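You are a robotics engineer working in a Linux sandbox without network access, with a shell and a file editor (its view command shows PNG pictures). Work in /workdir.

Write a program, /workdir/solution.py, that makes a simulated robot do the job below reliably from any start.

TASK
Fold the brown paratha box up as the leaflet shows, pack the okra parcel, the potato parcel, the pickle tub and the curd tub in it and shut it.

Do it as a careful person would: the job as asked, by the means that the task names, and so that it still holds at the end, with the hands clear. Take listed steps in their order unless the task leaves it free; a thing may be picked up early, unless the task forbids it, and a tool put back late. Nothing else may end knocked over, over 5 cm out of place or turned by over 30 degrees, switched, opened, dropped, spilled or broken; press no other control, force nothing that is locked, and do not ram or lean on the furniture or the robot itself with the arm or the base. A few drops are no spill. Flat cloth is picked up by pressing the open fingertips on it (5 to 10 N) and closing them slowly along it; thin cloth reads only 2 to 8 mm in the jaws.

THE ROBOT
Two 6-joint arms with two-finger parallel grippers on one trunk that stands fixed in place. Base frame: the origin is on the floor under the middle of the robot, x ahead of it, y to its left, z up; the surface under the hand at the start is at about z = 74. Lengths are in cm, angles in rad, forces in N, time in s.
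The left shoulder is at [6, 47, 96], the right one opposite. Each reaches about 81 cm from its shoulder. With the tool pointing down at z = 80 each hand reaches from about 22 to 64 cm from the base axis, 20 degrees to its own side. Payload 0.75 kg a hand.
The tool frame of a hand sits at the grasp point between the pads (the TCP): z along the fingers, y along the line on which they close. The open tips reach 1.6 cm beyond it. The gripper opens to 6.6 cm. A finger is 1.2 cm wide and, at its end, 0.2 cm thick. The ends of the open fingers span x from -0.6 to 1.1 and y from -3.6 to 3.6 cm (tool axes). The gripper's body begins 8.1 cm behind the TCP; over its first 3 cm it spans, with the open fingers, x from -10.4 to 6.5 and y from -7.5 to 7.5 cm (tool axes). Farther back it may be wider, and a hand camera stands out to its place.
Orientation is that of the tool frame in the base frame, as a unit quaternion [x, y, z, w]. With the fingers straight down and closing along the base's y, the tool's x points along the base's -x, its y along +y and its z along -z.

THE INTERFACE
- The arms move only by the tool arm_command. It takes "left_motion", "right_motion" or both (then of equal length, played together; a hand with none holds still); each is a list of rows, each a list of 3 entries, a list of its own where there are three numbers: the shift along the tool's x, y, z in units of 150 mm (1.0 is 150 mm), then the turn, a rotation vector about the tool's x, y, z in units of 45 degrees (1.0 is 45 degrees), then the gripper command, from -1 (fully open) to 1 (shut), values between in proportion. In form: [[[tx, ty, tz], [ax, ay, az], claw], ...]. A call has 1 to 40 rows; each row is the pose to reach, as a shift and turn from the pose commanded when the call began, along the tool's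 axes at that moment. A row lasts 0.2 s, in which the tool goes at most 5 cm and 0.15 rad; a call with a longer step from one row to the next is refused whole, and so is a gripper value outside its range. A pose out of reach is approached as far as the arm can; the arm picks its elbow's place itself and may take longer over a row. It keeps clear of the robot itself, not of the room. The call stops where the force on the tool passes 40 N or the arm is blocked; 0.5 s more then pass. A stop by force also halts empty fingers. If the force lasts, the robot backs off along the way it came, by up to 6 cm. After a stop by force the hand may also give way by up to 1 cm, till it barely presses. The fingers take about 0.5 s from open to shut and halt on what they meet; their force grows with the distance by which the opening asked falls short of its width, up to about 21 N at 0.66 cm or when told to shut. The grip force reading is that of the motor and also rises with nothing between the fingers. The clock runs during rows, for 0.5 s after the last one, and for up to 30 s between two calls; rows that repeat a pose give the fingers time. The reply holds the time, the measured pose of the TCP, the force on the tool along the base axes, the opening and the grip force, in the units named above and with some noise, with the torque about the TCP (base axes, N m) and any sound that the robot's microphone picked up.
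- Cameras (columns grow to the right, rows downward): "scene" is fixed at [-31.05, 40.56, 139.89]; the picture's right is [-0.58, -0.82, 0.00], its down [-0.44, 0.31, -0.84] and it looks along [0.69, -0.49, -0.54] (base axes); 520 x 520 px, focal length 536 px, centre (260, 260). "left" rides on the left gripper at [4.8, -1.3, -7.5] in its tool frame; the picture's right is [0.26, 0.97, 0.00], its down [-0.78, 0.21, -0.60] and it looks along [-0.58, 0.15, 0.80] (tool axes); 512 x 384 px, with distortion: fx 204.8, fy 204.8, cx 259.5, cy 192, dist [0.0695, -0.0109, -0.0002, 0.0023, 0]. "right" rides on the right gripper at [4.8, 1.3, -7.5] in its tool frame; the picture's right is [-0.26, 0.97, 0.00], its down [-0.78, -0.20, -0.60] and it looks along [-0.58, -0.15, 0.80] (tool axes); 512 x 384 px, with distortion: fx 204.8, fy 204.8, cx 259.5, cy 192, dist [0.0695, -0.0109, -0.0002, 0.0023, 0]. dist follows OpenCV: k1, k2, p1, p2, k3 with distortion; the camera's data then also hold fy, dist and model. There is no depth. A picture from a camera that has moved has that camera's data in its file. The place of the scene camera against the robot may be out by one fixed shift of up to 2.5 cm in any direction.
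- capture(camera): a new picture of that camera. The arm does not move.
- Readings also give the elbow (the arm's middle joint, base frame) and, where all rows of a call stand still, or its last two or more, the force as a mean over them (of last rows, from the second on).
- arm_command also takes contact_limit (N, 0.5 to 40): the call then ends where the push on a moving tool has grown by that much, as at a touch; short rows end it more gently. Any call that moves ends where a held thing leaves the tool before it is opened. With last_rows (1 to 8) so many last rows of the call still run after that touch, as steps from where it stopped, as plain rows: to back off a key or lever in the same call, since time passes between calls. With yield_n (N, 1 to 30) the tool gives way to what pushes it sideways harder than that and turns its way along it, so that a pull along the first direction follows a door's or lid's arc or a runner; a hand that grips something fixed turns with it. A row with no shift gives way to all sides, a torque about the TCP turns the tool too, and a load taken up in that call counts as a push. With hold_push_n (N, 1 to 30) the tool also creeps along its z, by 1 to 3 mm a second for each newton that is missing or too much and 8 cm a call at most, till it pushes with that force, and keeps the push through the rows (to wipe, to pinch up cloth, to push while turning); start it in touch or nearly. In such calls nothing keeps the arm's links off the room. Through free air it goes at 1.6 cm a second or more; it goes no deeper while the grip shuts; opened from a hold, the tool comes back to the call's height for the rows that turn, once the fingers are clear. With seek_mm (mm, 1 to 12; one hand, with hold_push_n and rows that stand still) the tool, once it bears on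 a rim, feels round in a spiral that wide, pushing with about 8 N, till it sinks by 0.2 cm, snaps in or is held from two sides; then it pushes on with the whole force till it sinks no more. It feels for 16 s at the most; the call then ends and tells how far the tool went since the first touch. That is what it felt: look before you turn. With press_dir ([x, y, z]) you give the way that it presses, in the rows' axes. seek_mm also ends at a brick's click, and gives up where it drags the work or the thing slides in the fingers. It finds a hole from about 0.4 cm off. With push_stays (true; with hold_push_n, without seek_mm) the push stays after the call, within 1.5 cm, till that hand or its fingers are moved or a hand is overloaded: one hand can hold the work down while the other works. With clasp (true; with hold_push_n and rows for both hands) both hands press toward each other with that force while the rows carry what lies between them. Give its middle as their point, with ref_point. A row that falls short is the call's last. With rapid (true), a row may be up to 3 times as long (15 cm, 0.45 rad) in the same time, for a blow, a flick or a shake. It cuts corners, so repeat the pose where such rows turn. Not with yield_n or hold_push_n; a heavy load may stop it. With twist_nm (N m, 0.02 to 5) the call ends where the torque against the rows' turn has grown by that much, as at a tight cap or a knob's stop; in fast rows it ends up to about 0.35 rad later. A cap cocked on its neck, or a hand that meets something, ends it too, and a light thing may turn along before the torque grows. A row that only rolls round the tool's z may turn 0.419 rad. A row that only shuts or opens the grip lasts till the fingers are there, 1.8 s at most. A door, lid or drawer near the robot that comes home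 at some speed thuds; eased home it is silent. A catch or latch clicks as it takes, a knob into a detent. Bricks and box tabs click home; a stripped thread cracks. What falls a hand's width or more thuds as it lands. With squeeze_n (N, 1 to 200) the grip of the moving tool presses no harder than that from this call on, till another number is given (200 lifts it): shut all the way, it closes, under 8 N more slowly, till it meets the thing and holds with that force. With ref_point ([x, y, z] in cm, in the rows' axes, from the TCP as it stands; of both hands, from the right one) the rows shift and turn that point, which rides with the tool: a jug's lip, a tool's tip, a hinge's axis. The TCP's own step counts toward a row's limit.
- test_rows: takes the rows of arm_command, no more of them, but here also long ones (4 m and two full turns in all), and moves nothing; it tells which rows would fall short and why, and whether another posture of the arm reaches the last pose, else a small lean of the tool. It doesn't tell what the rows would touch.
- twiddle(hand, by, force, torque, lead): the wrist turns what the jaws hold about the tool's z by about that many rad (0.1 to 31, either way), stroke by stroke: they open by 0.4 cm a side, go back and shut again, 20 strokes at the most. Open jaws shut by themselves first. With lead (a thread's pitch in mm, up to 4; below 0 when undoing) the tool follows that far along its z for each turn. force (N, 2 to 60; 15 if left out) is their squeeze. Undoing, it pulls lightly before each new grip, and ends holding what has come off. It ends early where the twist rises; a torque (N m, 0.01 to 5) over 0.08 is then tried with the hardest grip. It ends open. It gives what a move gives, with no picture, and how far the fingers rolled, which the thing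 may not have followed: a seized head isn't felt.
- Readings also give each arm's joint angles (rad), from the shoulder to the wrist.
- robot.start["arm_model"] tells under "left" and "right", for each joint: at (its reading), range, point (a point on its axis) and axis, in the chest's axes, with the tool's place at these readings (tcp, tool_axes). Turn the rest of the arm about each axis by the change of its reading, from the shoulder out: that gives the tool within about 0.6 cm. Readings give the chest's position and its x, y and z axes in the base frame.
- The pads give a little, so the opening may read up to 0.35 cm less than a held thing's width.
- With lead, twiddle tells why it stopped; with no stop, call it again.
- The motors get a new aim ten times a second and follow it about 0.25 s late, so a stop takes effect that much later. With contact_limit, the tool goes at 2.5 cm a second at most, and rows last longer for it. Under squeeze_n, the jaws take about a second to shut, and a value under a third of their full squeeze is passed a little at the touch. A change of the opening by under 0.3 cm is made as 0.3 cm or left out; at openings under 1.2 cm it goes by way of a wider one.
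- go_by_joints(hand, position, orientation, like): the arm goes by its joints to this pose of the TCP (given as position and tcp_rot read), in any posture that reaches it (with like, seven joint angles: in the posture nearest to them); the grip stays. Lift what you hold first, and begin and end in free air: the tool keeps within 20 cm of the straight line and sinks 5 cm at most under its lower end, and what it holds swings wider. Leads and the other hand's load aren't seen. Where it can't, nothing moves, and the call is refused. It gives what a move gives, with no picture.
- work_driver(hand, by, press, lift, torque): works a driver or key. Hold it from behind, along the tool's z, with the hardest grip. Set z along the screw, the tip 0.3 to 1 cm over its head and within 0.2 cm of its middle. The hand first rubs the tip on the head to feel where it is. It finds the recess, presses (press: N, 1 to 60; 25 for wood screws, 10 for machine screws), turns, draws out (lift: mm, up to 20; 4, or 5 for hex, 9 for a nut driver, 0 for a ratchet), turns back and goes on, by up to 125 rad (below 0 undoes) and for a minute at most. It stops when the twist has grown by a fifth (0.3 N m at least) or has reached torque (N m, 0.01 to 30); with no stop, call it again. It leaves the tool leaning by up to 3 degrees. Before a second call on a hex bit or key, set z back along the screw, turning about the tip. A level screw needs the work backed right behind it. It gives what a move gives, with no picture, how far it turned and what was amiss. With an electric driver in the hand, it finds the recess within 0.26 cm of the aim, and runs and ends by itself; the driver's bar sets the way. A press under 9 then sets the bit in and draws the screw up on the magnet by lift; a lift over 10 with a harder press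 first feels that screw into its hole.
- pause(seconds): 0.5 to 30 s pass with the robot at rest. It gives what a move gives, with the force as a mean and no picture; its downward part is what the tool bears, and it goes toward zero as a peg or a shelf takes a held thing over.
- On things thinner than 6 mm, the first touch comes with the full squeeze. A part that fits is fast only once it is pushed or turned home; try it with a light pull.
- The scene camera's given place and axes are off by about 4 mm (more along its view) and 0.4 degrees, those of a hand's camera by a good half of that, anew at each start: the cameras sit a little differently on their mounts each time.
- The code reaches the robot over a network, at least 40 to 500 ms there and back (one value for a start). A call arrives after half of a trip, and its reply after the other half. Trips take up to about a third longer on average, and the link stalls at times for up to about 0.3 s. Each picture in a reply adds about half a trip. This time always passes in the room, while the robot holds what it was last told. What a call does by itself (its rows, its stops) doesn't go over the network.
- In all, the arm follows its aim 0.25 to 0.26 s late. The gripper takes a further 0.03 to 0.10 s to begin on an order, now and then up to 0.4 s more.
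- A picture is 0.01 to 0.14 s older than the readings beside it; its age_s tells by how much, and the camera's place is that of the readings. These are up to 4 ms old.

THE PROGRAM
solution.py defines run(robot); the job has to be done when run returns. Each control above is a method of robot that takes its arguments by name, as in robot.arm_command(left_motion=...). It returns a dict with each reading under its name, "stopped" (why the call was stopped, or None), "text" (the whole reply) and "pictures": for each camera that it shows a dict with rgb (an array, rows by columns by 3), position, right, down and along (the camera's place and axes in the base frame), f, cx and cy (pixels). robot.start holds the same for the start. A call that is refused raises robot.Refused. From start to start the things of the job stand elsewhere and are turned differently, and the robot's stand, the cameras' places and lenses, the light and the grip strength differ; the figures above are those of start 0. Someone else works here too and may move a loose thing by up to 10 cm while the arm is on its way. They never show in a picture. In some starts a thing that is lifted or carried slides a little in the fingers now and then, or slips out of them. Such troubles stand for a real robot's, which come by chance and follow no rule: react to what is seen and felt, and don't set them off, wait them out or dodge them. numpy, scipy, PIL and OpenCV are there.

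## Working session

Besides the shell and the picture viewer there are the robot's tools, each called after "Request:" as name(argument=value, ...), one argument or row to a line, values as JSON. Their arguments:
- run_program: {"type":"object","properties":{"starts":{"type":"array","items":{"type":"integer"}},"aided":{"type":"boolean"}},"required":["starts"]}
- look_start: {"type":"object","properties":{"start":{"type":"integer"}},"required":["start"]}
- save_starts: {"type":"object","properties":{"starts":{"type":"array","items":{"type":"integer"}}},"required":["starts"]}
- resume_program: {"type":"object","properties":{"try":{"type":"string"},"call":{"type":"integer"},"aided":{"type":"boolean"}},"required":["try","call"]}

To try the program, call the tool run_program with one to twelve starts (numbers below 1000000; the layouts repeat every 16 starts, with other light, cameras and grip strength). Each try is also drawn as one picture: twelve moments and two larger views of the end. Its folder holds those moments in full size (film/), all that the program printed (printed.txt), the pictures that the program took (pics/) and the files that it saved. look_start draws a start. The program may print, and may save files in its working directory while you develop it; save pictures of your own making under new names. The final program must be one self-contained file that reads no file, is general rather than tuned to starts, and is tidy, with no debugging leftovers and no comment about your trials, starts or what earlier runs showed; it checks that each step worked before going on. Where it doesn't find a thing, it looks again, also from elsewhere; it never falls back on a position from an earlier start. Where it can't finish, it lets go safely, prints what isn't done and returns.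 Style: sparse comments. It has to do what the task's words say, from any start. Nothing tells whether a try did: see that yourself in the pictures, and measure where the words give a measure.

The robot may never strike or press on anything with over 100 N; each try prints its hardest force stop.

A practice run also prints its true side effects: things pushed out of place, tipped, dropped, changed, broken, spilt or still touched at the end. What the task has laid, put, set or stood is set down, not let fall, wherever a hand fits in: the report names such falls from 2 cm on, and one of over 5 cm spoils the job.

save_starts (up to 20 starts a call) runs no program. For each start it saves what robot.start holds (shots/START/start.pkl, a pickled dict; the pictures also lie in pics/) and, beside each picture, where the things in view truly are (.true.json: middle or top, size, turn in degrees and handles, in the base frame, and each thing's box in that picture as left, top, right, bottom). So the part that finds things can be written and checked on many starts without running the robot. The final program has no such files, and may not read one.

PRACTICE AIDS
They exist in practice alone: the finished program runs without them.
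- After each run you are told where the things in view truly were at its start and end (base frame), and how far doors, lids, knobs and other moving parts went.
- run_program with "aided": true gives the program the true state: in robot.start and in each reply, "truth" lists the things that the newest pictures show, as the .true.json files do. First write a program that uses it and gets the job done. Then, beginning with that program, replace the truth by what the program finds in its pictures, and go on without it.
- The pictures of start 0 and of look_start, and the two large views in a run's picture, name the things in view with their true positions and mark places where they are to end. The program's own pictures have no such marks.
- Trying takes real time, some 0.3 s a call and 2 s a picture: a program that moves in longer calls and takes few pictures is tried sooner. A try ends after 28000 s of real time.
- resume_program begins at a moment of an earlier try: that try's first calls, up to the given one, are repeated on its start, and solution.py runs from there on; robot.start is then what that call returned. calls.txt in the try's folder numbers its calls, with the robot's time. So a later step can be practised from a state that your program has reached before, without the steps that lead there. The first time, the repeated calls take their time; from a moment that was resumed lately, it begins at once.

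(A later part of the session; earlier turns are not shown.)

```bash
cd /workdir/src; cat items.py pack.py job.py
```

```text
class Top:
    """A picture cast onto a level plane, in square cells."""

    def __init__(self, view, middle, half, cell):
        self.cell = cell
        self.points = np.mgrid[-half:half:cell, -half:half:cell, 0:1].transpose(1, 2, 3, 0)[:, :, 0] + middle
        pixels = view.project(self.points)
        self.light, self.red, self.yellow = (view.sample(image, pixels) for image in view.colours)
        rays = self.points - view.p
        self.seen = view.sample(view.open, pixels) * (np.hypot(rays[..., 0], rays[..., 1]) < -1.4 * rays[..., 2])
        self.grey = self.tinted(-0.17, -0.24, 0.16) * np.clip(4 * (self.light + 0.1), 0, 1)

    def tinted(self, red, yellow, within):
        return self.seen * np.clip(2 - 1.5 * np.hypot(self.red - red, self.yellow - yellow) / within, 0, 1)

    def stencil(self, heading):
        """Distances from the middle along and across a heading."""
        x, y = np.mgrid[-int(3 / self.cell):int(3 / self.cell) + 1, -int(3 / self.cell):int(3 / self.cell) + 1] * self.cell
        return np.abs(x * math.cos(heading) + y * math.sin(heading)), np.abs(y * math.cos(heading) - x * math.sin(heading))

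    def within(self, margin):
        return np.clip(0.5 + margin / self.cell, 0, 1)

    def mean(self, image, weights):
        return cv2.filter2D(np.float32(image), -1, np.float32(weights / weights.sum()), borderType=cv2.BORDER_CONSTANT)


class Item:
    """A thing to pack. Its place is x, y, the height of its foot and the heading of the label on its top."""

    def __init__(self, name, slot):
        self.name, self.slot, self.place = name, slot, None

    def apart(self, points, place=None):
        """How far points lie outside the thing, as seen from above."""
        place = self.place if place is None else place
        local = np.abs((points[..., :2] - place[:2]) @ rot_z(place[3])[:2, :2]) - self.HALF
        return np.linalg.norm(np.maximum(local, 0), axis=-1) + np.minimum(local.max(-1), 0) - self.RADIUS

    def match(self, view, middle, half, cell, headings):
        top = Top(view, middle, half, cell)
        features = self.features(top)
        scores = np.array([self.likeness(top, *features, *top.stencil(heading)) for heading in headings])
        k, i, j = np.unravel_index(scores.argmax(), scores.shape)
        return scores[k, i, j], top.points[i, j], headings[k]

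    def spot(self, view, near, reach):
        """Looks for the thing round a place whose height it has; tells if it is there."""
        _, middle, heading = self.match(view, near[:3] + self.HEIGHT * UP, reach + 3, 0.25, np.radians(np.arange(0, 180, 15)))
        self.score, middle, heading = self.match(view, middle, 3.5, 0.1, heading + np.radians(np.arange(-10, 11, 2)))
        if self.score > 0.55:
            self.place = vec(*middle[:2], near[2], heading)
        return self.score > 0.55


class Parcel(Item):
    HALF, RADIUS, WIDTH, HEIGHT, TURNS = (2.2, 6.25), 0, 4.4, 2.4, np.radians([0, 180])

    def __init__(self, name, slot, tint):
        super().__init__(name, slot)
        self.tint = tint

    def features(self, top):
        return top.tinted(*self.tint, 0.45), top.grey

    @staticmethod
    def likeness(top, label, foil, u, v):
        inside = top.within(np.minimum(1.6 - u, 1.12 - v))
        rim = top.within(np.minimum(1.95 - u, 1.6 - v)) - inside
        return (top.mean(label, inside) - top.mean(label, rim)) * np.minimum(2 * top.mean(foil, (u < 1.6) * (v > 1.6) * (v < 2.5)), 1)


class Tub(Item):
    HALF, RADIUS, WIDTH, HEIGHT, TURNS = (0, 0), 2.5, 5.0, 2.8, np.radians(np.arange(0, 360, 30))


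class Pickle(Tub):
    @staticmethod
    def features(top):
        return [top.seen * np.clip(3 * (top.red - top.yellow - 0.3), 0, 1), top.seen]

    @staticmethod
    def likeness(top, red, seen, u, v):
        label = top.within(np.minimum(1.9 - u, 0.65 - v))
        return top.mean(red, top.within(2.45 - np.hypot(u, v)) - label) * top.mean(seen - red, label)


class Curd(Tub):
    def features(self, top):
        paper = cv2.morphologyEx(top.light, cv2.MORPH_CLOSE, np.ones((2 * int(0.5 / top.cell) + 1,) * 2))
        white = top.tinted(-0.17, -0.24, 0.16) * np.clip(5 * (paper - 0.2), 0, 1)
        ink = np.clip((paper - top.light - 0.03) / 0.12, 0, 1)
        gx, gy = np.gradient(top.light, top.cell)
        outline = np.zeros_like(ink)
        for x, y in map(polar, range(0, 360, 15)):
            step = cv2.dilate(np.float32(np.clip(np.abs(x * gx + y * gy) / (np.hypot(gx, gy) + 0.03), 0, 1) ** 4), np.ones((2, 2)))
            outline += np.roll(step, np.round(-self.RADIUS / top.cell * vec(x, y)).astype(int), (0, 1)) / 24
        return white * ink, white * (1 - ink), np.minimum(outline / 0.5, 1)

    @staticmethod
    def likeness(top, ink, white, outline, u, v):
        text = top.within(np.minimum(1.85 - u, 0.6 - v))
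        lid = top.within(2.4 - np.hypot(u, v)) - text
        return 1.3 * top.mean(ink, text) * top.mean(white, lid) ** 2 * outline


def order():
    return [Parcel("okra parcel", (0, -5.8, 90), (-0.82, 0.34)), Parcel("potato parcel", (0, 0.05, 90), (0.44, 0.5)),
            Pickle("pickle tub", (3.7, 5.5, 0)), Curd("curd tub", (-3.7, 5.5, 0))]


class Shut(Work):
    """Lifts the lid over from behind, then spans it with the open fingers, which bend its flap in behind the front wall."""

    title, tries = "shut the lid with its flaps inside", 3
    options = [(0,), (12,), (24,), (-12,)]
    shapes = [{}, {"back wall": 90, "lid": 20}]
    SWING = [(25, 10, 16), (45, 14, 14), (65, 16, 11), (80, 18, 9), (90, 20, 8), (90, 35, 9), (90, 50, 12), (90, 62, 14.5)]

    @staticmethod
    def hinge(card, skew):
        return Crease(card, (0, -9.95), (0, -1), 1, skew)

    @staticmethod
    def spanning(k, lid, lean, gap, off=0.15):
        return k.pose(1, *on_lid(90, lid, 14.52, off), lean, gap)

    def tucking(self, k, lid, flap):
        along, down = vec(4.8, 0.2) + 3.2 * polar(flap)
        return self.spanning(k, lid, math.degrees(math.atan2(down, along)) + lid - 90, math.hypot(along, down))

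    def lifting(self, k, wall, lid):
        """The way of the shut fingers down behind the lid, in under it and up with it."""
        swing = [station for station in self.SWING if sum(station[:2]) > min(wall + lid + 5, 135)]
        under = on_lid(wall, lid, swing[0][2], 3)
        if wall + lid < 30:
            under = vec(21, np.clip(on_lid(wall, lid, 19.22)[1] - 1.2, 0.5, 1.5))
        entry = [k.pose(0, *place, -50, 0) for place in ((29.5, 16), (29, max(3, under[1])), under)]
        return entry, [k.pose(1, *on_lid(w, l, d, 0.15), -50 + 0.6 * max(0, w + l - 125), 0) for w, l, d in swing]

    def poses(self, card, skew):
        k, slid = self.hinge(card, skew), self.hinge(card.posed(card.place + card.towards(0, 3)), skew)
        entry, swing = self.lifting(k, 18, 0)
        look = Crease(card, (-5, -4), (0, -1), 1).pose(0, 0, 18, 0, 0)
        ways = [look] + entry + swing[::2] + [self.spanning(slid, 62, -34, FULL_GAP), self.tucking(slid, 81, 100), self.spanning(slid, 90, 0, 3)]
        return [("right", p, R) for p, R, _ in ways]

    def observe(self, lid, low=45):
        self.card["back wall"], self.card["lid"] = 90, lid
        self.shop.touched({"back wall": (low, 96), "lid": (15, 99), "lid flap": (25, 99)})
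        return self.shop.track("left") > 0.5

    def done(self):
        return self.card["back wall"] + self.card["lid"] > 173

    def do(self, skew):
        rig, card, shop = self.rig, self.card, self.shop
        k = self.hinge(card, skew)
        entry, swing = self.lifting(k, card["back wall"], card["lid"])
        shop.fly("right", *entry[0])
        shop.fly("left", *shop.vantage("left", card.at(0, 3, 3), card.at(-9, 26, 22)))
        self.go(*entry[1:], squeeze_n=200, within=0.3)
        card["back wall"], card["lid"] = 90, 52
        self.move(*swing, step=1.5)
        self.move(*(self.spanning(k, 62, -34, gap) for gap in (0, 3, FULL_GAP)))
        card.state[:2] += card.towards(0, 2)[:2]
        if not self.observe(52, 84):
            raise Balked
        k = self.hinge(card, skew)
        self.go(*(self.spanning(k, lid, lean, FULL_GAP) for lid, lean in ((62, -34), (66, -10), (70, 5))), step=0.8)
        for stations in (((70, 75), (70, 90), (70, 105), (70, 113)), ((75, 113), (80, 113)), ((81, 100),)):
            self.move(*(self.tucking(k, *station) for station in stations), step=0.3)
        self.move(*(self.spanning(k, *station) for station in ((82, 12, 5.6), (82, -8, 5.6), (85, -5, 3), (90, 0, 3))), step=0.6)
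        self.move(*[self.spanning(k, 90, 0, 3)] * 2, push=-8 * UP)
        card["lid flap"] = 86
        self.move(self.spanning(k, 90, 0, 3, 2), step=1)
        self.move(self.spanning(k, 90, 0, 3, 14))

    def check(self, option):
        return self.observe(90) and self.done()


class Pack(Shut):
    """Carries the things into the box; what one hand cannot bring there is first set down between the hands."""

    title, shapes = "pack the box", [{}, {"back wall": 90}]
    GRASPS = list(itertools.product((0, 12, 24, -12), (0, 10, -10, 20, -20)))
    SPOTS = np.mgrid[24:53:2.0, -22:23:2.0].reshape(2, -1).T
    SEARCH = [(45, 14), (42, -6), (42, 32), (58, 8), (36, -26), (30, 10)]

    def __init__(self, shop, items):
        super().__init__(shop)
        self.items, self.overview = items, None

    def liking(self, places):
        return np.minimum(-31 - places[:, 1], 0) / 4

    def slot(self, item, card):
        x, y, heading = item.slot
        return vec(*card.at(x, y, 0.2), card.heading + math.radians(heading))

    def poses(self, card, skew):
        return super().poses(card, skew) + [("right", *self.hold(self.slot(item, card), skew, 0)) for item in self.items[:2]]

    def packed(self, item):
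        if item.place is None:
            return False
        off = item.place - self.slot(item, self.card)
        return np.abs(off[:2] @ rot_z(self.card.heading)[:2, :2]).max() < 1.1 and (isinstance(item, Tub) or abs(math.sin(off[3])) < 0.2)

    def check(self, option):
        return all(map(self.packed, self.items))

    @staticmethod
    def hold(places, skew, tilt):
        """The pose of a hand that holds a thing at this place, with the fingers leaning sideways and along their closing line."""
        R = rot_z(places[..., 3] - math.pi / 2) @ rot_about(0, math.radians(tilt)) @ DOWN @ rot_y(math.radians(skew))
        return places[..., :3] + 1.1 * UP - R @ vec(0.3, 0, 1.55), R

    def in_box(self, points):
        """How far points lie inside the walls of the box."""
        return 9.45 - np.abs((points[..., :2] - self.card.centre[:2]) @ rot_z(self.card.heading)[:2, :2]).max(-1)

    def free(self, item, points):
        """How far points are from the other things and the walls of the box."""
        others = [other.apart(points) for other in self.items if other is not item and other.place is not None]
        return np.minimum.reduce(others + [np.abs(self.in_box(points))])

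    def ease(self, hand, item, places):
        """For each grasp and place: the merit of the best way round to hold the thing, and the place turned that way."""
        arm = self.rig.arms[hand]
        turned = places[:, None] + item.TURNS[:, None] * (0, 0, 0, 1)
        tips = np.array([(x * (item.WIDTH / 2 + 0.7), y * 0.7, 0) for x in (1, -1) for y in (1, -1)])
        room = self.free(item, turned[..., None, :3] + tips @ rot_z(-turned[..., 3])).min(-1) + 0.5
        merit = []
        for skew, tilt in self.GRASPS:
            p, R = self.hold(turned, skew, tilt)
            slack = np.minimum.reduce([arm.slack(p, R), arm.slack(p + 7 * UP, R), room, np.ones_like(room)])
            spin = np.abs(arm.joints_for(p, R)[0][..., 5])
            merit.append(slack - 1 + 4 * np.minimum(slack - 0.2, 0) - 0.1 * spin - abs(skew) / 120 - abs(tilt) / 25)
        return np.max(merit, -1), turned[np.arange(len(places)), np.argmax(merit, -1)]

    def leg(self, hand, item, sources, targets):
        """The merits of carries from a place to places, or from places to a place, and a function that gives one of them."""
        (take, sources), (put, targets) = self.ease(hand, item, sources), self.ease(hand, item, targets)
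        merit, grasp = (take + put).max(0), (take + put).argmax(0)
        return merit, lambda k: (hand, self.GRASPS[grasp[k]], sources[grasp[k], k % sources.shape[1]], targets[grasp[k], k % targets.shape[1]])

    def spots(self, item):
        """Places on the bare table where a thing can be set down."""
        headings = np.radians(np.arange(0, 180, 30) if isinstance(item, Parcel) else [0])
        places = np.array([(x, y, TABLE, heading) for x, y in self.SPOTS for heading in headings])
        outline = np.mgrid[-1:2, -1:1.1:0.5, 0:1].reshape(3, -1).T * vec(*np.add(item.HALF, item.RADIUS) + (1.5, 0.7), 0)
        points = places[:, None, :3] + outline @ rot_z(-places[:, 3])
        room, view = self.shop.room, self.overview
        pixels = view.project(points)
        covered = (view.sample(view.clear, pixels) - view.sample(view.bare, pixels)).mean(1)
        slack = np.minimum.reduce([room.clearance(points), points[..., 0].min(1) - room.edge, self.free(item, points).min(1) - 1,
                                   -2 - self.in_box(points).max(1), 2 - 6 * covered])
        return places[slack > 0], np.minimum(slack[slack > 0], 1.5) / 2

    def route(self, item):
        """The next carry of a thing: hand, grasp, and where it is taken and set down."""
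        here, slot = item.place[None], self.slot(item, self.card)[None]
        merit, carry = max((self.leg(hand, item, here, slot) for hand in HANDS), key=lambda leg: leg[0][0])
        best, way = merit[0], carry(0)
        if best < -2:
            spots, liking = self.spots(item)
            for giver, taker in (HANDS, HANDS[::-1]) if len(spots) else ():
                merit, carry = self.leg(giver, item, here, spots)
                merit = merit + self.leg(taker, item, spots, slot)[0] + liking - 1
                if merit.max() > best:
                    best, way = merit.max(), carry(merit.argmax())
        if best < -12:
            raise Trouble("the hands do not reach the " + item.name)
        return way

    def foot(self, point):
        return TABLE + (0.2 if self.in_box(point) > 0 else 0.4 if self.shop.room.clearance(point[None] * (1, 1, 0) + TABLE * UP) < -1 else 0)

    def sight(self, item, view, near, reach):
        if not item.spot(view, vec(*near[:2], self.foot(near[:3])), reach):
            return False
        return item.spot(view, vec(*item.place[:2], self.foot(item.place[:3])), 0.5)

    def find(self, item):
        """Looks for a thing round where it was last seen, then all over the table."""
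        shop = self.shop
        for x, y in ([] if item.place is None else [item.place[:2]]) + self.SEARCH + [self.card.centre[:2]]:
            hand, target = HANDS[int(y < -12)], vec(x, y, TABLE + 2)
            self.rig.park(HANDS[hand == "left"], shop.over)
            shop.fly(hand, *shop.vantage(hand, target, target + (-10, 5 if hand == "left" else -5, 22)))
            self.overview = shop.eyes.view(hand)
            found = [other for other in self.items if (other is item or not self.packed(other)) and self.sight(other, self.overview, target, 27)]
            if item in found:
                return
        raise Trouble("the %s was not found" % item.name)

    def fetch(self, item):
        """Hovers over a thing till it is where the hand expects it, and carries it on."""
        rig, shop = self.rig, self.shop
        hand, grasp, source, target = self.route(item)
        p, R = self.hold(source, *grasp)
        rig.park(HANDS[hand == "left"], shop.over)
        shop.fly(hand, p + 8 * UP, R, 6.2)
        if not self.sight(item, shop.eyes.view(hand), source, 12):
            return self.find(item)
        turn = wrap(2 * (item.place[3] - source[3])) / 2 if isinstance(item, Parcel) else 0
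        if np.linalg.norm(item.place[:2] - source[:2]) > 1.3 or abs(turn) > 0.15:
            return None
        p, R = self.hold(vec(*item.place[:3], source[3] + turn), *grasp)
        self.go((p + 3 * UP, R), hand=hand)
        self.go((p, R), hand=hand, step=1.5, within=0.25)
        rig.grip(hand, 0, squeeze_n=5)
        rig.grip(hand, 0)
        arrived = self.bring(hand, item, *self.hold(target, *grasp))
        if not arrived:
            self.bring(hand, item, p, R)
        p, R = rig.goal(hand)
        rig.grip(hand, min(rig.gap(hand) + 1.0, FULL_GAP))
        self.move((p + 3 * UP, R), (p + 8 * UP, R, 6.2), hand=hand)
        item.place = target if arrived else vec(*p[:2], *item.place[2:])
        if not (arrived and self.sight(item, shop.eyes.view(hand), target, 6)):
            self.find(item)

    def holds(self, hand, item):
        return item.WIDTH - 0.9 < self.rig.gap(hand) < item.WIDTH + 0.7

    def bring(self, hand, item, p, R):
        """Lifts the held thing no higher than need be and sets it down at a pose; tells if nothing went amiss."""
        rig = self.rig
        height = 7.5 if self.in_box(np.linspace(rig.goal(hand)[0], p, 12)).max() > -8 else 4.6
        return (self.holds(hand, item) and rig.fly(hand, p + 4 * UP, R, 0, p[2] + height, carrying=True)
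                and rig.go(hand, (p + 3.1 * UP, R), carrying=True) and self.holds(hand, item)
                and rig.move(hand, (p + 0.05 * UP, R), step=0.8, carrying=True))

    def do(self, skew):
        for item in self.items:
            for _ in range(9):
                if item.place is None:
                    self.find(item)
                if self.packed(item):
                    break
                try:
                    self.fetch(item)
                except Balked:
                    self.shop.withdraw()
                    self.find(item)
            else:
                raise Trouble("could not pack the " + item.name)


class Job:
    def __init__(self, robot):
        self.rig = Rig(robot)
        self.eyes = Eyes(self.rig)
        self.shop = None
        self.steps = [self.survey, self.sides, self.ears, self.inner_wall, self.front_wall, self.roll, self.lid_flaps,
                      self.back_ears, self.back_wall, self.pack, self.shut]

    def survey(self):
        views = self.eyes.calibrate()
        self.shop = Shop(self.rig, self.eyes, Room(views, self.eyes.card))

    def easiest_first(self, works):
        shop = self.shop
        while works:
            here = shop.card.place[None]
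            work = max(works, key=lambda w: shop.rate(w, here)[2][0] + 3 * min(shop.room_for(w.shapes, here)[0], 0))
            shop.carry_out(work)
            works.remove(work)

    def sides(self):
        self.easiest_first([Fold(self.shop, name + " side", (9.6 * s, 0), (s, 0), s, 5.19, 158, 77, (2, -2, -5, 5))
                            for name, s in (("left", 1), ("right", -1))])

    def ears(self):
        self.easiest_first([Ear(self.shop, sx, sy) for sx in (-1, 1) for sy in (1, -1)])

    def inner_wall(self):
        self.shop.carry_out(Fold(self.shop, "inner wall", (0, 15.375), (0, 1), -1, 5.315, 152, 65, (-2, 0, 2)))

    def front_wall(self):
        self.shop.carry_out(FrontWall(self.shop))

    def roll(self):
        self.shop.carry_out(Roll(self.shop))

    def lid_flaps(self):
        works = [Fold(self.shop, name + " lid wing", (9.24 * s, -26.5), (s, 0), s, 4.52, 174, 88, (0, 2, -2))
                 for name, s in (("left", 1), ("right", -1))]
        self.easiest_first(works + [Fold(self.shop, "lid flap", (0, -34.45), (0, -1), 1, 4.49, 120, 55, (0, 2, -2))])

    def back_ears(self):
        self.shop.carry_out(BackEars(self.shop))

    def back_wall(self):
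        self.shop.carry_out(BackWall(self.shop))

    def pack(self):
        self.shop.carry_out(Pack(self.shop, order()))

    def shut(self):
        self.shop.carry_out(Shut(self.shop))
        for hand in HANDS:
            self.rig.park(hand, self.shop.over)
```

```bash
cd /workdir/src; cat eyes.py dbg.py go.sh mk.sh t11.py
```

```text
class Eyes:
    """Keeps track of the box with the hand cameras, and learns from the flat blank where the hands truly are."""

    SPREAD = np.repeat([0.08, 0.08, 0.01, 0.7, 0.005, 0.3], 3)

    def __init__(self, rig):
        self.rig, self.card = rig, Card()
        self.tints = {hand: np.zeros((100, 100)) for hand in HANDS}

    def view(self, hand):
        return View(self.rig.look(hand), self.rig.arms[hand], self.tints[hand])

    @staticmethod
    def facing(p, target, roll):
        """The orientation at p that has the target in the clear part of the picture."""
        return axes(target - p, rot_z(math.radians(roll))[:, 1]) @ rot_y(0.2)

    def find_blank(self):
        views = [self.view(hand) for hand in HANDS[::-1]]
        self.card.state[:2] = 38, -20
        self.card.state = self.card.search(views, self.card.state, 70, 35)

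    def stations(self, hand, count, variant):
        """Poses from which to look at the blank, as unlike each other as may be, in a short tour."""
        rig, target = self.rig, self.card.at(0, -4 if hand == "right" else 6)
        options = []
        for x, y, z, roll in itertools.product((27, 34, 41), range(-21, 43, 7), (91, 101), range(-90, 91, 45)):
            p = vec(x, target[1] + y, z)
            R = self.facing(p, target, roll)
            q = rig.arms[hand].joints_for(p, R)[0]
            if rig.arms[hand].slack(p, R) > 0.5 and abs(q[3]) < 1.4 and R[2, 2] < -0.62:
                options.append((p, R, q * (2, 2, 2, 1, 1, 0.6)))
        if len(options) < count:
            raise Trouble("the %s hand cannot get a good look at the blank" % hand)
        joints = np.array([q for _, _, q in options])
        chosen = [np.linalg.norm(joints - joints.mean(0), axis=1).argsort()[4 * variant]]
        while len(chosen) < count:
            chosen.append(np.linalg.norm(joints[:, None] - joints[chosen], axis=2).min(1).argmax())
        tour = [chosen.pop(0)]
        while chosen:
            tour.append(chosen.pop(np.linalg.norm(joints[chosen] - joints[tour[-1]], axis=1).argmin()))
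        return [options[k][:2] for k in tour]

    def sighting(self, view):
        """The blank's edge points in a picture whose camera may be off by some degrees."""
        card = self.card
        spread = np.r_[3, 3, 2, 0.1, 0.1, 0.1, np.zeros(len(card.hinges))]
        fits = [card.refine([view], state, spread, (24, 18, 12, 8, 5, 3, 2, 2))
                for state in (card.state, card.search([view], card.state, 30, 13))]
        state, points, share = max(fits, key=lambda fit: card.score(view, fit[0]))
        return (view, *points) if share > 0.7 and len(points[0]) > 80 else None

    def adjust(self, sightings):
        """Fits the arms' errors and the blank's place to the sightings; tells if they agree."""
        card, arms = self.card, list(self.rig.arms.values())
        spread = np.r_[self.SPREAD, self.SPREAD, 20, 20, 1]

        def state(x):
            return card.state + x[36:] @ np.eye(len(card.state))[[0, 1, 5]]

        def misfit(x):
            points, parts = card.placed(card.edge_panel, card.edge, state(x)), [x / spread]
            for view, which, goal, normals in sightings:
                view.place(x[:36].reshape(2, 18)[arms.index(view.arm)])
                parts.append(((view.project(points[which]) - goal) * normals).sum(1) * 10 / math.sqrt(len(which)))
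            return parts

        fit = least_squares(lambda x: np.concatenate(misfit(x)), np.r_[arms[0].error, arms[1].error, 0, 0, 0],
                            x_scale=np.minimum(spread, 1), max_nfev=15, ftol=1e-4)
        self.misfits = [np.linalg.norm(part) for part in misfit(fit.x)]
        agree = self.misfits[0] < 7.5 and max(self.misfits) < 12
        if agree:
            arms[0].error, arms[1].error, card.state = fit.x[:18], fit.x[18:36], state(fit.x)
        return agree

    def calibrate(self):
        """Has each hand look at the blank from all round; begins anew if the blank was moved meanwhile."""
        rig = self.rig
        for attempt in range(3):
            for arm in rig.arms.values():
                arm.error = np.zeros(18)
            self.find_blank()
            sightings, views = [], []
            for hand, other in (HANDS[::-1], HANDS):
                rig.park(other)
                seen = 0
                for p, R in self.stations(hand, 9, attempt):
                    rig.fly(hand, p, R)
                    views.append(self.view(hand))
                    sighting = self.sighting(views[-1])
                    views[-1].slim()
                    if sighting and self.adjust(sightings + [sighting]):
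                        sightings.append(sighting)
                        seen += 1
                if seen < 7:
                    break
            else:
                for view in views:
                    view.place()
                return views
        raise Trouble("the hand cameras did not see the blank well enough")


import sys, types, pickle, os, time as _time, traceback
np.set_printoptions(precision=2, suppress=True, linewidth=250)
_log = open("log.txt", "w", buffering=1)
def log(*a):
    print(*a, file=_log)
_STD = ("stops so far", "time", "left_", "right_", "left j", "right j", "chest")
_short = lambda k: "".join(w[0] for w in k.split())
class Spy:
    def __init__(s, robot):
        s.robot, s.start, s.Refused, s.calls, s.truth, s.rig, s.unsure = robot, robot.start, robot.Refused, 0, {}, None, ()
        s.take(robot.start); s.shown, s.until = {}, 1e9
    def take(s, r):
        for t in r.get("truth") or []:
            s.truth[t["name"].replace("brown paratha box ", "")] = dict(t, call=s.calls)
    def brief(s):
        b = s.truth.get("brown paratha box")
        if not b: return ""
        return "| %s %.0f %s " % (b["centre"], (b["yaw"] % 360) - 180, b["tilt"] or "") + " ".join("%s=%.0f" % (_short(k), t["now"]) for k, t in sorted(s.truth.items()) if "now" in t and abs(t["now"]) > 0.9 and t["call"] == s.calls)
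    def moved(s):
        out = ""
        for k, t in s.truth.items():
            if "now" not in t and "centre" in t and k != "brown paratha box":
                v = np.r_[t["centre"], t.get("yaw", 0) / 15, t.get("tilt", 0) / 15]
                if k in s.shown and np.abs(v - s.shown[k]).max() > 0.15: out += " MOVED %s %s y%.0f t%.0f" % (k, t["centre"], t.get("yaw", 0), t.get("tilt", 0))
                if k not in s.shown or np.abs(v - s.shown[k]).max() > 0.15: s.shown[k] = v
        return out
    def __getattr__(s, name):
        def call(**kw):
            r = getattr(s.robot, name)(**kw)
            s.calls += 1; s.take(r)
            if name == "arm_command" and s.rig:
                rig = s.rig; rig.reading = r
                h = "left" if "left_motion" in kw else "right"
                extra = [l[:110] for l in r["text"].split("\n") if not l.startswith(_STD)]
                p, R = rig.pose(h); g, G = rig.goal(h)
                log(s.calls, "t%.1f" % r["time"], h[0], len(kw[h + "_motion"]), "at", p, "err", p - g, np.degrees(rotvec(R @ G.T)).round(1), "F", rig.force(h), "gap", rig.gap(h), r[h + "_finger_force"], *extra, s.brief() + s.moved())
            return r
        return call
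SPY = None
def after(cls, name):
    def deco(f):
        old = getattr(cls, name)
        def new(self, *a, **k):
            out = old(self, *a, **k); f(self, out, *a, **k); return out
        setattr(cls, name, new)
    return deco
def before(cls, name):
    def deco(f):
        old = getattr(cls, name)
        def new(self, *a, **k):
            f(self, *a, **k); return old(self, *a, **k)
        setattr(cls, name, new)
    return deco
def true_state(card):
    T = SPY.truth; s = card.state.copy()
    if "brown paratha box" not in T: return s
    b = T["brown paratha box"]
    s[:2] = b["centre"][:2]; s[5] = wrap(math.radians(b["yaw"] + 180))
    for n in card.NAMES[1:]:
        if n in T: s[card.index(n)] = math.radians(T[n].get("now", 0))
    return s
def compare(card, *tag):
    s = true_state(card); e = card.state - s
    log("SEE", SPY.calls, *tag, card.state[:2], "%.0f" % math.degrees(card.heading), "err", e[:2], "%.1f" % math.degrees(wrap(e[5])),
        " ".join("%s=%.0f/%.0f" % (_short(n), card[n], math.degrees(s[card.index(n)])) for n in card.NAMES[1:] if abs(wrap(e[card.index(n)])) > 0.09 or n in getattr(SPY, "unsure", ())))
@after(Rig, "__init__")
def _(rig, out, robot): SPY.rig = rig
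@after(Rig, "look")
def _(rig, pic, camera):
    ok, jpg = cv2.imencode(".png", np.asarray(pic["rgb"], np.uint8))
    pickle.dump(dict(pic=dict(pic, rgb=jpg), truth=SPY.truth, error={h: a.error for h, a in rig.arms.items()}, state=SPY.eyes.card.state.copy(), unsure=dict(SPY.job.shop.unsure) if SPY.job.shop else {}, locked=SPY.eyes.card.locked, tints=SPY.eyes.tints[camera].astype(np.float32) if camera in HANDS else None), open("p%04d.pkl" % SPY.calls, "wb"))
@after(Eyes, "__init__")
def _(eyes, out, rig): SPY.eyes = eyes
@after(Eyes, "sighting")
def _(eyes, s, view):
    if not s: log("CAL no sighting", SPY.calls)
@after(Eyes, "adjust")
def _(eyes, ok, S):
    if not ok or len(S) > 15: log("CAL", SPY.calls, len(S), ok, "worst %.1f prior %.1f" % (max(eyes.misfits[1:]), eyes.misfits[0]))
@after(Eyes, "calibrate")
def _(eyes, out):
    compare(eyes.card, "calibrated")
def name_of(w): return getattr(w, "title", type(w).__name__)
@after(Shop, "track")
def _(shop, share, hand):
    SPY.unsure = tuple(shop.unsure); compare(shop.card, hand[0], "share %.2f" % share)
@after(Shop, "plan")
def _(shop, plan, work):
    b, s, m = shop.rate(work, shop.card.place[None])
    log("PLAN", SPY.calls, name_of(work), "here", work.options[b[0]], "slack %.1f room %.1f" % (s[0], shop.room_for(work.shapes, shop.card.place[None])[0]), *(("->", plan[0] * (1, 1, 57.3), plan[1]) if plan else ()))
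@before(Shop, "withdraw")
def _(shop): log("BALK", SPY.calls, traceback.format_exc().strip().split("\n")[-6:-2])
@after(Fold, "take")
def _(w, out, k, rest): log("TAKE", SPY.calls, w.name, "rest %.0f inside %.1f depth %.2f" % (rest, *out), "skew", k.skew)
@after(Fold, "bend")
def _(w, out, *a): log("BEND", SPY.calls, "to %.0f" % out)
@before(Shop, "hover")
def _(shop, *a):
    if shop.rig.reading["time"] > SPY.until: SPY.until = 1e9; raise Trouble("time is up")
@before(Pack, "fetch")
def _(w, *a):
    if w.rig.reading["time"] > SPY.until: SPY.until = 1e9; raise Trouble("time is up")
@after(Pack, "route")
def _(w, r, item): log("ROUTE", SPY.calls, item.name, r[0], r[1], r[2] * (1, 1, 1, 57.3), r[3] * (1, 1, 1, 57.3))
@after(Pack, "sight")
def _(w, ok, item, view, near, reach):
    t = SPY.truth.get(item.name)
    if t and (ok or reach < 20):
        e = item.place[:3] - vec(*t["centre"][:2], t["foot_top_z"][0]) if ok else ""
        log("ITEM", SPY.calls, item.name, ok, "%.2f" % item.score, t["centre"], "err", e, "%.0f" % math.degrees(wrap(2 * (item.place[3] - math.radians(t["yaw"]))) / 2) if ok and "parcel" in item.name else "")
@after(Pack, "bring")
def _(w, ok, hand, item, *a): log("BRING", SPY.calls, item.name, ok, w.rig.gap(hand))
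BUDGET = dict(survey=400, sides=380, ears=280, inner_wall=200, front_wall=150, roll=300, lid_flaps=480, back_ears=130, back_wall=130, pack=520, shut=200)
def save(job, k):
    robot, job.rig.robot = job.rig.robot, None
    pickle.dump((dict(job.__dict__, steps=None), SPY.calls, SPY.truth), open("ck%d.pkl" % k, "wb"))
    job.rig.robot = robot
    log("CK", k, "call", SPY.calls, "t %.0f" % job.rig.reading["time"], "real %.0f" % (_time.time() - _T0), "next", job.steps[k].__name__ if k < len(job.steps) else "")
_T0 = _time.time()
_m = sys.modules["sol"] = types.ModuleType("sol")
for _n, _c in list(globals().items()):
    if isinstance(_c, type) and _c.__module__ == Rig.__module__ and _c is not Rig or _c is Rig: setattr(_m, _n, _c)
for _c in vars(_m).values():
    if isinstance(_c, type): _c.__module__ = "sol"
def drive(robot, last=99, resume=None):
    global SPY
    SPY = Spy(robot); job = SPY.job = Job(SPY); first = 0
    if robot.start["time"] > 5:
        import glob
        for f in glob.glob("/workdir/runs/%s/ck*.pkl" % resume):
            d, calls, truth = pickle.load(open(f, "rb"))
            if abs(d["rig"].reading["time"] - robot.start["time"]) < 6 and np.abs(d["rig"].joints("right") - job.rig.joints("right")).max() < 0.01:
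                first = int(re.search(r"ck(\d+)", f)[1]); job.__dict__.update(d, steps=job.steps)
                job.rig.robot, job.rig.reading, SPY.calls, SPY.rig, SPY.eyes = SPY, robot.start, calls, job.rig, job.eyes
                SPY.truth = dict(truth, **SPY.truth); break
        else: log("FAIL no checkpoint"); return
    for k in range(first, min(last, len(job.steps))):
        SPY.until = job.rig.reading["time"] + BUDGET[job.steps[k].__name__]
        try:
            job.steps[k]()
        except Exception as e:
            log("FAIL", SPY.calls, job.steps[k].__name__, repr(e))
            if not isinstance(e, Trouble): log(traceback.format_exc())
            if not job.shop: return
            job.shop.withdraw()
        save(job, k + 1)
        if job.rig.reading["time"] > 1900: break
    log("END")
#!/bin/bash
# go.sh [last step] [resume glob]
cd /workdir/src
printf 'def run(robot):\n    drive(robot, %s, "%s")\n' "${1:-99}" "$2" > /tmp/runner.py
./mk.sh $(ls kin.py rig.py see.py eyes.py room.py shop.py works.py items.py pack.py job.py -U 2>/dev/null) dbg.py /tmp/runner.py
#!/bin/bash
cd /workdir/src; cat "$@" > ../solution.py; python3 -m py_compile ../solution.py
"""smoke test with a robot that follows its commands"""
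from lib import *
import traceback
class Refused(Exception): pass
class Bot:
    Refused=Refused
    def __init__(s,i):
        s.start=start(i); s.r={k:v for k,v in s.start.items() if k not in("pictures","arm_model")}
        s.arms={h:Arm(h,s.start) for h in HANDS}
        s.q={h:np.array(s.r[h+"_joint angles"])[Arm.USED] for h in HANDS}
        s.calls=s.rows=s.pics=0; s.width={h:0 for h in HANDS}; s.click=0; s.worst=9; s.where=""
    def arm_command(s,left_motion=None,right_motion=None,**kw):
        h="left" if left_motion else "right"; m=left_motion or right_motion
        assert 1<=len(m)<=40
        a=s.arms[h]; p0,R0=a.forward(s.q[h]); p,R=p0,R0
        for t,w,c in m:
            p1,R1=p0+R0@np.array(t)*15,R0@rot(np.array(w)*math.pi/4)
            assert np.linalg.norm(p1-p)<=5 and np.linalg.norm(rotvec(R.T@R1))<=0.15 and -1<=c<=1 and np.isfinite(t+w).all()
            p,R=p1,R1; s.q[h],spare=a.inverse(p,R,s.q[h])
            lim=min(14*np.minimum(s.q[h]-a.range[:,0],a.range[:,1]-s.q[h]).min(),spare,a.off_trunk(p,R)+0.8)
            if lim<0: print("      LIMIT",s.calls,h,p,"%.1f"%lim,s.q[h],[f.name for f in traceback.extract_stack()[-7:-2]]) if s.where!=s.calls else 0; s.where=s.calls
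        q=np.zeros(7); q[Arm.USED]=s.q[h]; s.calls+=1; s.rows+=len(m)
        s.r=dict(s.r,stopped=None,text="heard: click, click" if s.click else ""); s.r[h+"_joint angles"]=list(q); s.r[h+"_position"]=list(p)
        s.r[h+"_finger_gap"]=max(min(3.3-3.39*c,6.6),s.width[h]); s.r[h+"_finger_force"]=9; s.r[h+"_ft_force"]=[0,0,20]
        return s.r
class V:
    def __init__(s): s.clear=s.bare=np.ones((9,9))
    def project(s,p): return p[...,:2]*0+4
    sample=staticmethod(View.sample)
def view(self,hand): B.pics+=1; return V()
Eyes.view=view
Arm.give=lambda *a:np.zeros(6)
Rig.FRICTION=Rig.FRICTION*0
Card.track=lambda self,view,unsure:0.9
def spot(self,view,near,reach):
    t=TRUE[self.name]
    if np.linalg.norm(t[:2]-near[:2])>reach+1: return False
    self.place=vec(*t[:2],near[2],t[3]); return True
Item.spot=spot
_b=Pack.bring
def bring(self,hand,item,p,R):
    B.width[hand]=B.r[hand+"_finger_gap"]=item.WIDTH; ok=_b(self,hand,item,p,R); B.width[hand]=0
    if ok: TRUE[item.name]=self.last[3].copy()
    return ok
Pack.bring=bring
_r=Pack.route
def route(self,item):
    t=time.time(); w=self.last=_r(self,item); print("      route",item.name,w[0],w[1],w[2]*(1,1,1,57.3),w[3]*(1,1,1,57.3),"%.1fs"%(time.time()-t)); return w
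Pack.route=route
_l=Roll.latch
def latch(self,top): B.click=1; _l(self,top); B.click=0
Roll.latch=latch
_h=Held.do
def hdo(self,*o): B.width["left"]=0.5; _h(self,*o); B.width["left"]=0
Held.do=hdo
_p=Shop.plan
def plan(self,work):
    t=time.time(); pl=_p(self,work); b,s,m=self.rate(work,self.card.place[None]); room=self.room_for(work.shapes,self.card.place[None])[0]
    if pl or s[0]<0.3 or room<0: print("   ",work.title[-22:],work.options[b[0]],"slack %.1f room %.1f"%(s[0],room),*(("->",np.round(pl[0]*(1,1,57.3)),pl[1]) if pl else ()),"%.1fs"%(time.time()-t))
    return pl
Shop.plan=plan
for i in map(int,sys.argv[1].split(',')):
    B=Bot(i); J=Job(B); room=Room.__new__(Room); room.edge,room.distance,J.eyes.card.state,err=pickle.load(open(f'/tmp/room{i}.pkl','rb'))
    T=load(sorted(glob.glob(f"/workdir/runs/063_start{i}/p*.pkl"))[19])["truth"]
    TRUE={n:vec(*T[n]["centre"][:2],74,math.radians(T[n].get("yaw",0))) for n in [o.name for o in order()]}
    for h in HANDS: J.rig.arms[h].error=err[h]; J.rig.give_up(h)
    J.shop=Shop(J.rig,J.eyes,room); print(i,J.eyes.card.place*(1,1,57.3))
    out=[]
    for s in J.steps[1:]:
        c=B.calls,B.rows,B.pics
        try: s()
        except Exception: traceback.print_exc(limit=-3); break
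        out.append("%s %d/%d/%d"%(s.__name__,B.calls-c[0],B.rows-c[1],B.pics-c[2]))
    print("  ",*out)
```

```bash
cd /workdir/runs; for d in 06[2-5]_start*; do [ -f $d/log.txt ] && grep -H "click" $d/log.txt | cut -c1-330 | sed 's/ err .* F / F /' ; done | head -60
```

```text
064_start1/log.txt:547 t830.0 r 2 at [ 48.88 -13.23  80.41] F [ 5.   1.6 31.9] gap 0.0 25.0 heard: click, click | [38.1, -18.4, 74.2] -26  fw=90 iw=92 lbe=72 lfe=90 ls=89 rbe=76 rfe=90 rs=89 wt=89
065_start0/log.txt:451 t679.7 r 2 at [ 47.69 -10.78  80.51] F [5.3 3.6 1.6] gap 0.0 0.0 heard: click, click stopped in row 2 (right hand): the force on the tool passed its limit at 42 N (the readings are from after the | [36.4, -15.4, 74.3] -28 1 bw=-1 fw=90 iw=89 lbe=63 lfe=90 ls=89 rbe=68 
065_start11/log.txt:455 t656.8 r 2 at [ 48.67 -12.15  80.35] F [10.8  6.2 33.5] gap 0.0 16.1 heard: click, click | [37.2, -16.7, 74.1] -28  fw=90 iw=93 lbe=64 lfe=90 ls=89 rbe=70 rfe=90 rs=89 wt=88
065_start4/log.txt:461 t927.8 r 2 at [ 47.95 -12.87  80.35] F [ 9.2  5.9 37. ] gap 0.0 23.5 heard: click, click | [37.0, -16.6, 74.1] -31  fw=90 iw=92 lbe=73 lfe=90 ls=89 rbe=69 rfe=90 rs=89 wt=88
065_start8/log.txt:568 t860.2 r 2 at [ 48.88 -15.28  80.7 ] F [-3.7 -1.8  0.5] gap 0.0 0.0 heard: click, click stopped in row 2 (right hand): the force on the tool passed its limit at 42 N (the readings are from after the | [38.1, -18.9, 74.1] -32  fw=90 iw=92 lbe=66 lfe=90 ls=89 rbe=69 rfe=
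```

```bash
cd /workdir/src; cat ph.py lg.py folds.py cks.py f6.py b1.py lib.py; ls /tmp/room*.pkl; nproc; ls ../runs | tail -15
```

```text
#!/usr/bin/env python3
"""ph.py run starts step(ck number) [regex]: event lines of one step"""
import sys,re,glob
run=int(sys.argv[1]); k=int(sys.argv[3]); pat=sys.argv[4] if len(sys.argv)>4 else "^[A-Z]"
ds=sorted(glob.glob("/workdir/runs/%03d_start*"%run),key=lambda d:int(d.split("start")[1]))
for d in ds:
    s=d.split("start")[1]
    if sys.argv[2]!="all" and s not in sys.argv[2].split(","): continue
    ck=0; print("==",s)
    for l in open(d+"/log.txt"):
        if l.startswith("CK"): ck=int(l.split()[1]); continue
        l=re.sub(r"  +"," ",l.strip()).replace("[ ","[").replace(" ]","]")
        if ck==k and re.search(pat,l):
            if l.startswith("BALK"): l="BALK "+l.split()[1]+" "+" ".join(re.findall(r"line (\d+, in \w+)",l))+" "+(re.findall(r"'\s*((?:self|if|shop|rig)[^']{0,50})",l)+[""])[0]
            if l.startswith("SEE"): l=re.sub(r"share (\S+) \[.*?\] \S+ err",r"\1",l)
            print(l[:int(sys.argv[5]) if len(sys.argv)>5 else 170])
#!/usr/bin/env python3
"""lg.py run start from to [angles regex]: compact call log in the box frame"""
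import sys,re,glob,math,numpy as np
d=glob.glob("/workdir/runs/%03d_start%s"%(int(sys.argv[1]),sys.argv[2]))[0]
a,b=int(sys.argv[3]),int(sys.argv[4]); keep=sys.argv[5].split(",") if len(sys.argv)>5 else None
num=lambda s:np.array([float(v) for v in re.findall(r"-?\d+\.?\d*(?:e-?\d+)?",s)])
for l in open(d+"/log.txt"):
    l=re.sub(r"  +"," ",l.strip())
    m=re.match(r"(\d+) t([\d.]+) (\w) (\d+) at \[(.*?)\] err \[(.*?)\] \[(.*?)\] F \[(.*?)\] gap (\S+) (\S+) ?(.*?)(?:\| \[(.*?)\] (\S+) (.*))?$",l)
    if m:
        n=int(m[1])
        if not a<=n<=b: continue
        c=num(m[12]) if m[12] else np.array([0,0,74]); h=math.radians(float(m[13] or 0)); B=np.array([[math.cos(h),math.sin(h),0],[-math.sin(h),math.cos(h),0],[0,0,1]])
        p=B@(num(m[5])-(c[0],c[1],74)); e=B@num(m[6]); F=B@num(m[8])
        ang=" ".join(w for w in (m[14] or "").split() if keep is None or w.split("=")[0] in keep or "=" not in w)
        ex=re.sub(r"stopped in row (\d+) \(.*?\): the (held|force|push|\w+).*",r"STOP\1:\2",m[11])
        f=lambda v,k:",".join("%.*f"%(k,x) for x in v)
        print(n,m[3]+m[4],f(p,1),"e"+f(e,1),"F"+f(F,0),"g%s/%.0f"%(m[9],float(m[10])),ex[:40],"|",f(c[:2],1),m[13],ang)
    else:
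        m=re.match(r"[A-Z]+ (\d+)",l)
        if m and a<=int(m[1])<=b: print(l[:150])
#!/usr/bin/env python3
"""folds.py run starts step: one line per fold stroke"""
import sys,re,glob
run=int(sys.argv[1]); ks=[int(k) for k in sys.argv[3].split(",")]
for d in sorted(glob.glob("/workdir/runs/%03d_start*"%run),key=lambda d:int(d.split("start")[1])):
    s=d.split("start")[1]
    if sys.argv[2]!="all" and s not in sys.argv[2].split(","): continue
    ck=0; out=[]; cur=None; L=open(d+"/log.txt").read().split("\n")
    for i,l in enumerate(L):
        if l.startswith("CK"): ck=int(l.split()[1])
        if ck not in ks: continue
        if l.startswith("BALK"): out.append("BALK"+l.split()[1])
        m=re.match(r"TAKE (\d+) (.*) rest (\d+) inside (\S+) depth (\S+) skew (\S+)",l)
        if m:
            sh="".join(w[0] for w in m[2].split()); 
            ang=lambda l:float((re.findall(r" %s=(-?\d+)(?: |$)"%sh,l)+["0"])[0])
            r0=ang(L[i-1]); peak=0; to="-"
            for j in range(i+1,len(L)):
                if L[j].startswith("BEND"): to=L[j].split()[-1]
                if L[j][:1].isdigit(): peak=max(peak,ang(L[j])); last=ang(L[j])
                if re.match("SEE|BALK|TAKE|CK",L[j]): break
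            out.append("%s@%s[k%s i%s d%s] %s/%.0f>%s/%.0f>%.0f"%(sh,m[1],m[6],m[4],m[5],m[3],r0,to,peak,last))
    print("==",s," | ".join(out))
#!/usr/bin/env python3
"""cks.py run [names]: true angles at each checkpoint"""
import sys,re,glob
run=int(sys.argv[1]); keep=sys.argv[2].split(",") if len(sys.argv)>2 else None; ks=[int(k) for k in sys.argv[3].split(",")] if len(sys.argv)>3 else None
for d in sorted(glob.glob("/workdir/runs/%03d_start*"%run),key=lambda d:int(d.split("start")[1])):
    out=[]; cur={}; fail=""; t0=0
    for l in open(d+"/log.txt"):
        if l[:1].isdigit() and "|" in l:
            for k,v in re.findall(r" (\w+)=(-?\d+)",l.split("|")[1]): cur[k]=v
        if l.startswith("FAIL"): fail="!"
        if l.startswith("CK"):
            k=int(l.split()[1]); t=int(l.split()[5])
            if ks is None or k in ks: out.append("%d%s(%ds) "%(k,fail,t-t0)+("/".join(cur.get(n,"0") for n in keep) if keep else ""))
            fail=""; t0=t
    print(d.split("start")[1].rjust(2)," | ".join(out))
import sys,re,glob,math,numpy as np,collections
num=lambda s:np.array([float(v) for v in re.findall(r"-?\d+\.?\d*(?:e-?\d+)?",s)])
rows=[]
for run in sys.argv[1].split(","):
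  for d in sorted(glob.glob("/workdir/runs/%03d_start*"%int(run))):
    L=open(d+"/log.txt").read().split("\n")
    for i,l in enumerate(L):
        m=re.match(r"TAKE (\d+) (.*) rest 0 inside (\S+) depth (\S+) skew (\S+)",l)
        if not m: continue
        sh="".join(w[0] for w in m[2].split()); ang=lambda l:float((re.findall(r" %s=(-?\d+)(?: |$)"%sh,l)+["0"])[0])
        peak=0;n=0
        for j in range(i+1,len(L)):
            if L[j][:1].isdigit(): peak=max(peak,ang(L[j])); n+=1
            if re.match("SEE|BALK|TAKE|CK",L[j]): break
        g=re.search(r"err \[(.*?)\] \[(.*?)\] F \[(.*?)\] gap (\S+) (\S+)",L[i-1]); g0=re.search(r"F \[(.*?)\] gap (\S+) (\S+)",L[i-2])
        k=0
        while re.match(r"\d+ t\S+ \w 1 ",L[i-2-k]): k+=1
        rows.append((d[-2:].strip("t"),sh,int(m[5]),float(m[3]),float(m[4]),k,num(g[3])[2],num(g0[1])[2],float(g[4]),float(g[5]),peak))
def by(name,f):
    G=collections.defaultdict(list)
    for r in rows: G[f(r)].append(r[-1])
    print(name," ".join("%s:%d/%d/%d"%(k,sum(p<5 for p in v),sum(5<=p<20 for p in v),sum(p>=20 for p in v)) for k,v in sorted(G.items())))
by("start",lambda r:int(r[0])); by("flap",lambda r:r[1]); by("skew",lambda r:abs(r[2])); by("inside",lambda r:round(r[3]/0.3)*3); by("depth",lambda r:round(r[4]*20)*5); by("steps",lambda r:r[5]); by("F",lambda r:round(r[6]/4)*4); by("F0",lambda r:round(r[7]/4)*4); by("sq",lambda r:round(r[9]/2)*2); by("gap",lambda r:round(r[8]*5)*2)
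"""discriminative power of the score, hinge by hinge"""
from lib import *
from multiprocessing import Pool
import collections
B=pickle.load(open("bench.pkl","rb"))[::int(sys.argv[1])]
RANGE={"side":(0,111),"ear":(-28,120),"wing":(0,111),"flap":(0,111),"front wall":(0,70),"inner wall":(0,111),"back wall":(0,96),"lid":(-20,99)}
C0,C1=map(float,os.environ.get("C","0.4,0.4").split(",")); import lib; lib.C0,lib.C1=C0,C1
def one(a):
    f,i,step=a; v,d=view_of(f,i); c=Card(); s=true_state(c,d["truth"]); n=int(f[-8:-4])
    s=c.refine([v],s,np.r_[3,3,0,0,0,0.2,np.zeros(len(c.hinges))],(7,4,3,2))[0]; out=[]
    names=list(d["unsure"]) if len(sys.argv)<3 else [k for k in c.NAMES if re.search(sys.argv[2],k)]
    for name in names:
        if name in d["locked"] or name not in d["truth"] or d["truth"][name]["call"]!=n: continue
        lo,hi=next(r for k,r in RANGE.items() if name.endswith(k)); true=math.degrees(s[c.index(name)])
        A=np.arange(lo,hi+1,3.0); S=[]
        for x in A:
            t=s.copy(); t[c.index(name)]=math.radians(x); S.append(c.score(v,t))
        S=np.array(S); near=np.abs(A-true)<=7; far=np.abs(A-true)>12
        if near.any(): out.append((name,f[-27:-4].split("/",1)[-1] if 0 else "%d:%d:%d"%(int(f.split("/")[-2][:3]),i,n),round(true),int(A[far][S[far].argmax()]),S[near].max()-S[far].max()))
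    return out
t=time.time()
with Pool(2) as p: R=sum(p.map(one,B),[])
G=collections.defaultdict(list)
for r in R: G[re.sub("left |right ","",r[0])].append(r)
for k,v in G.items():
    m=np.array([r[-1] for r in v]); print(k,len(v),"wrong %d weak %d"%((m<0).sum(),((m>=0)&(m<8)).sum()),"median %.0f"%np.median(m)," ".join("%s %s %d>%d %.0f;"%(r[1],r[0][0],*r[2:]) for r in sorted(v,key=lambda r:r[-1])[:int(os.environ.get("N",5))]))
print("%.0f s"%(time.time()-t))
"""Offline harness."""
import os, sys, pickle, glob, time, json
D = os.path.dirname(os.path.abspath(__file__))
for _f in os.environ.get("PARTS", "kin.py rig.py see.py eyes.py room.py shop.py works.py items.py pack.py job.py").split():
    if os.path.exists(f"{D}/{_f}"): exec(compile(open(f"{D}/{_f}").read(), _f, "exec"))
np.set_printoptions(precision=2, suppress=True, linewidth=200)
def start(i): return pickle.load(open(f"/workdir/shots/{i % 16}/start.pkl", "rb"))
class Fake:
    def __init__(s, i): s.start = start(i)
def load(f):
    d = pickle.load(open(f, "rb"))
    if d["pic"]["rgb"].ndim < 3: d["pic"]["rgb"] = cv2.imdecode(d["pic"]["rgb"], 1)
    return d
def true_state(card, T):
    b = T["brown paratha box"]; s = np.zeros(len(card.state))
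    s[:2] = b["centre"][:2]; s[5] = wrap(math.radians(b["yaw"] + 180))
    for n in card.NAMES[1:]:
        if n in T: s[card.index(n)] = math.radians(T[n].get("now", 0))
    return s
def replay(run, i, last=20):
    fs = sorted(glob.glob(f"/workdir/runs/{run:03d}_start{i}/p*.pkl"))[:last]
    ds = [load(f) for f in fs]
    rig = Rig(Fake(i)); E = Eyes(rig)
    for h in HANDS: rig.arms[h].error = ds[-1]["error"][h]
    E.card.state = ds[-1]["state"]
    V = [View(d["pic"], rig.arms[d["pic"]["camera"]], E.tints[d["pic"]["camera"]]) for d in ds if d["pic"]["camera"] in HANDS]
    return rig, E, V, ds[-1]["truth"]
def view_of(f, i):
    d = load(f); h = d["pic"]["camera"]; arm = Arm(h, start(i)); arm.error = d["error"][h]
    return View(d["pic"], arm, d["tints"].astype(float)), d
def draw(card, view, state=None, scale=1.5, extra=()):
    im = cv2.resize(view.rgb[:, :, ::-1] * (0.6 + 0.4 * view.clear[..., None]), None, fx=scale, fy=scale, interpolation=cv2.INTER_CUBIC).clip(0, 255).astype(np.uint8)
    for s, col in [(card.state if state is None else state, (0, 255, 0))] + [(e, (0, 0, 255)) for e in extra]:
        for q in card.outline_in(view, s)[1]: cv2.circle(im, tuple(int(v) for v in np.round((q + .5) * scale - .5)), 1, col, -1)
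    return im[::-1, ::-1].copy()
def sheet(ims, cols, out="/workdir/v/m.png"):
    ims = list(ims) + [ims[0] * 0] * (-len(ims) % cols)
    cv2.imwrite(out, np.vstack([np.hstack(ims[i:i + cols]) for i in range(0, len(ims), cols)]))
/tmp/room0.pkl
/tmp/room13.pkl
/tmp/room2.pkl
/tmp/room3.pkl
/tmp/room4.pkl
/tmp/room5.pkl
/tmp/room7.pkl
/tmp/room8.pkl
2
065_start2
065_start3
065_start4
065_start5
065_start6
065_start7
065_start8
065_start9
066_start0
066_start10
066_start2
066_start5
066_start6
066_start7
067_start13
```

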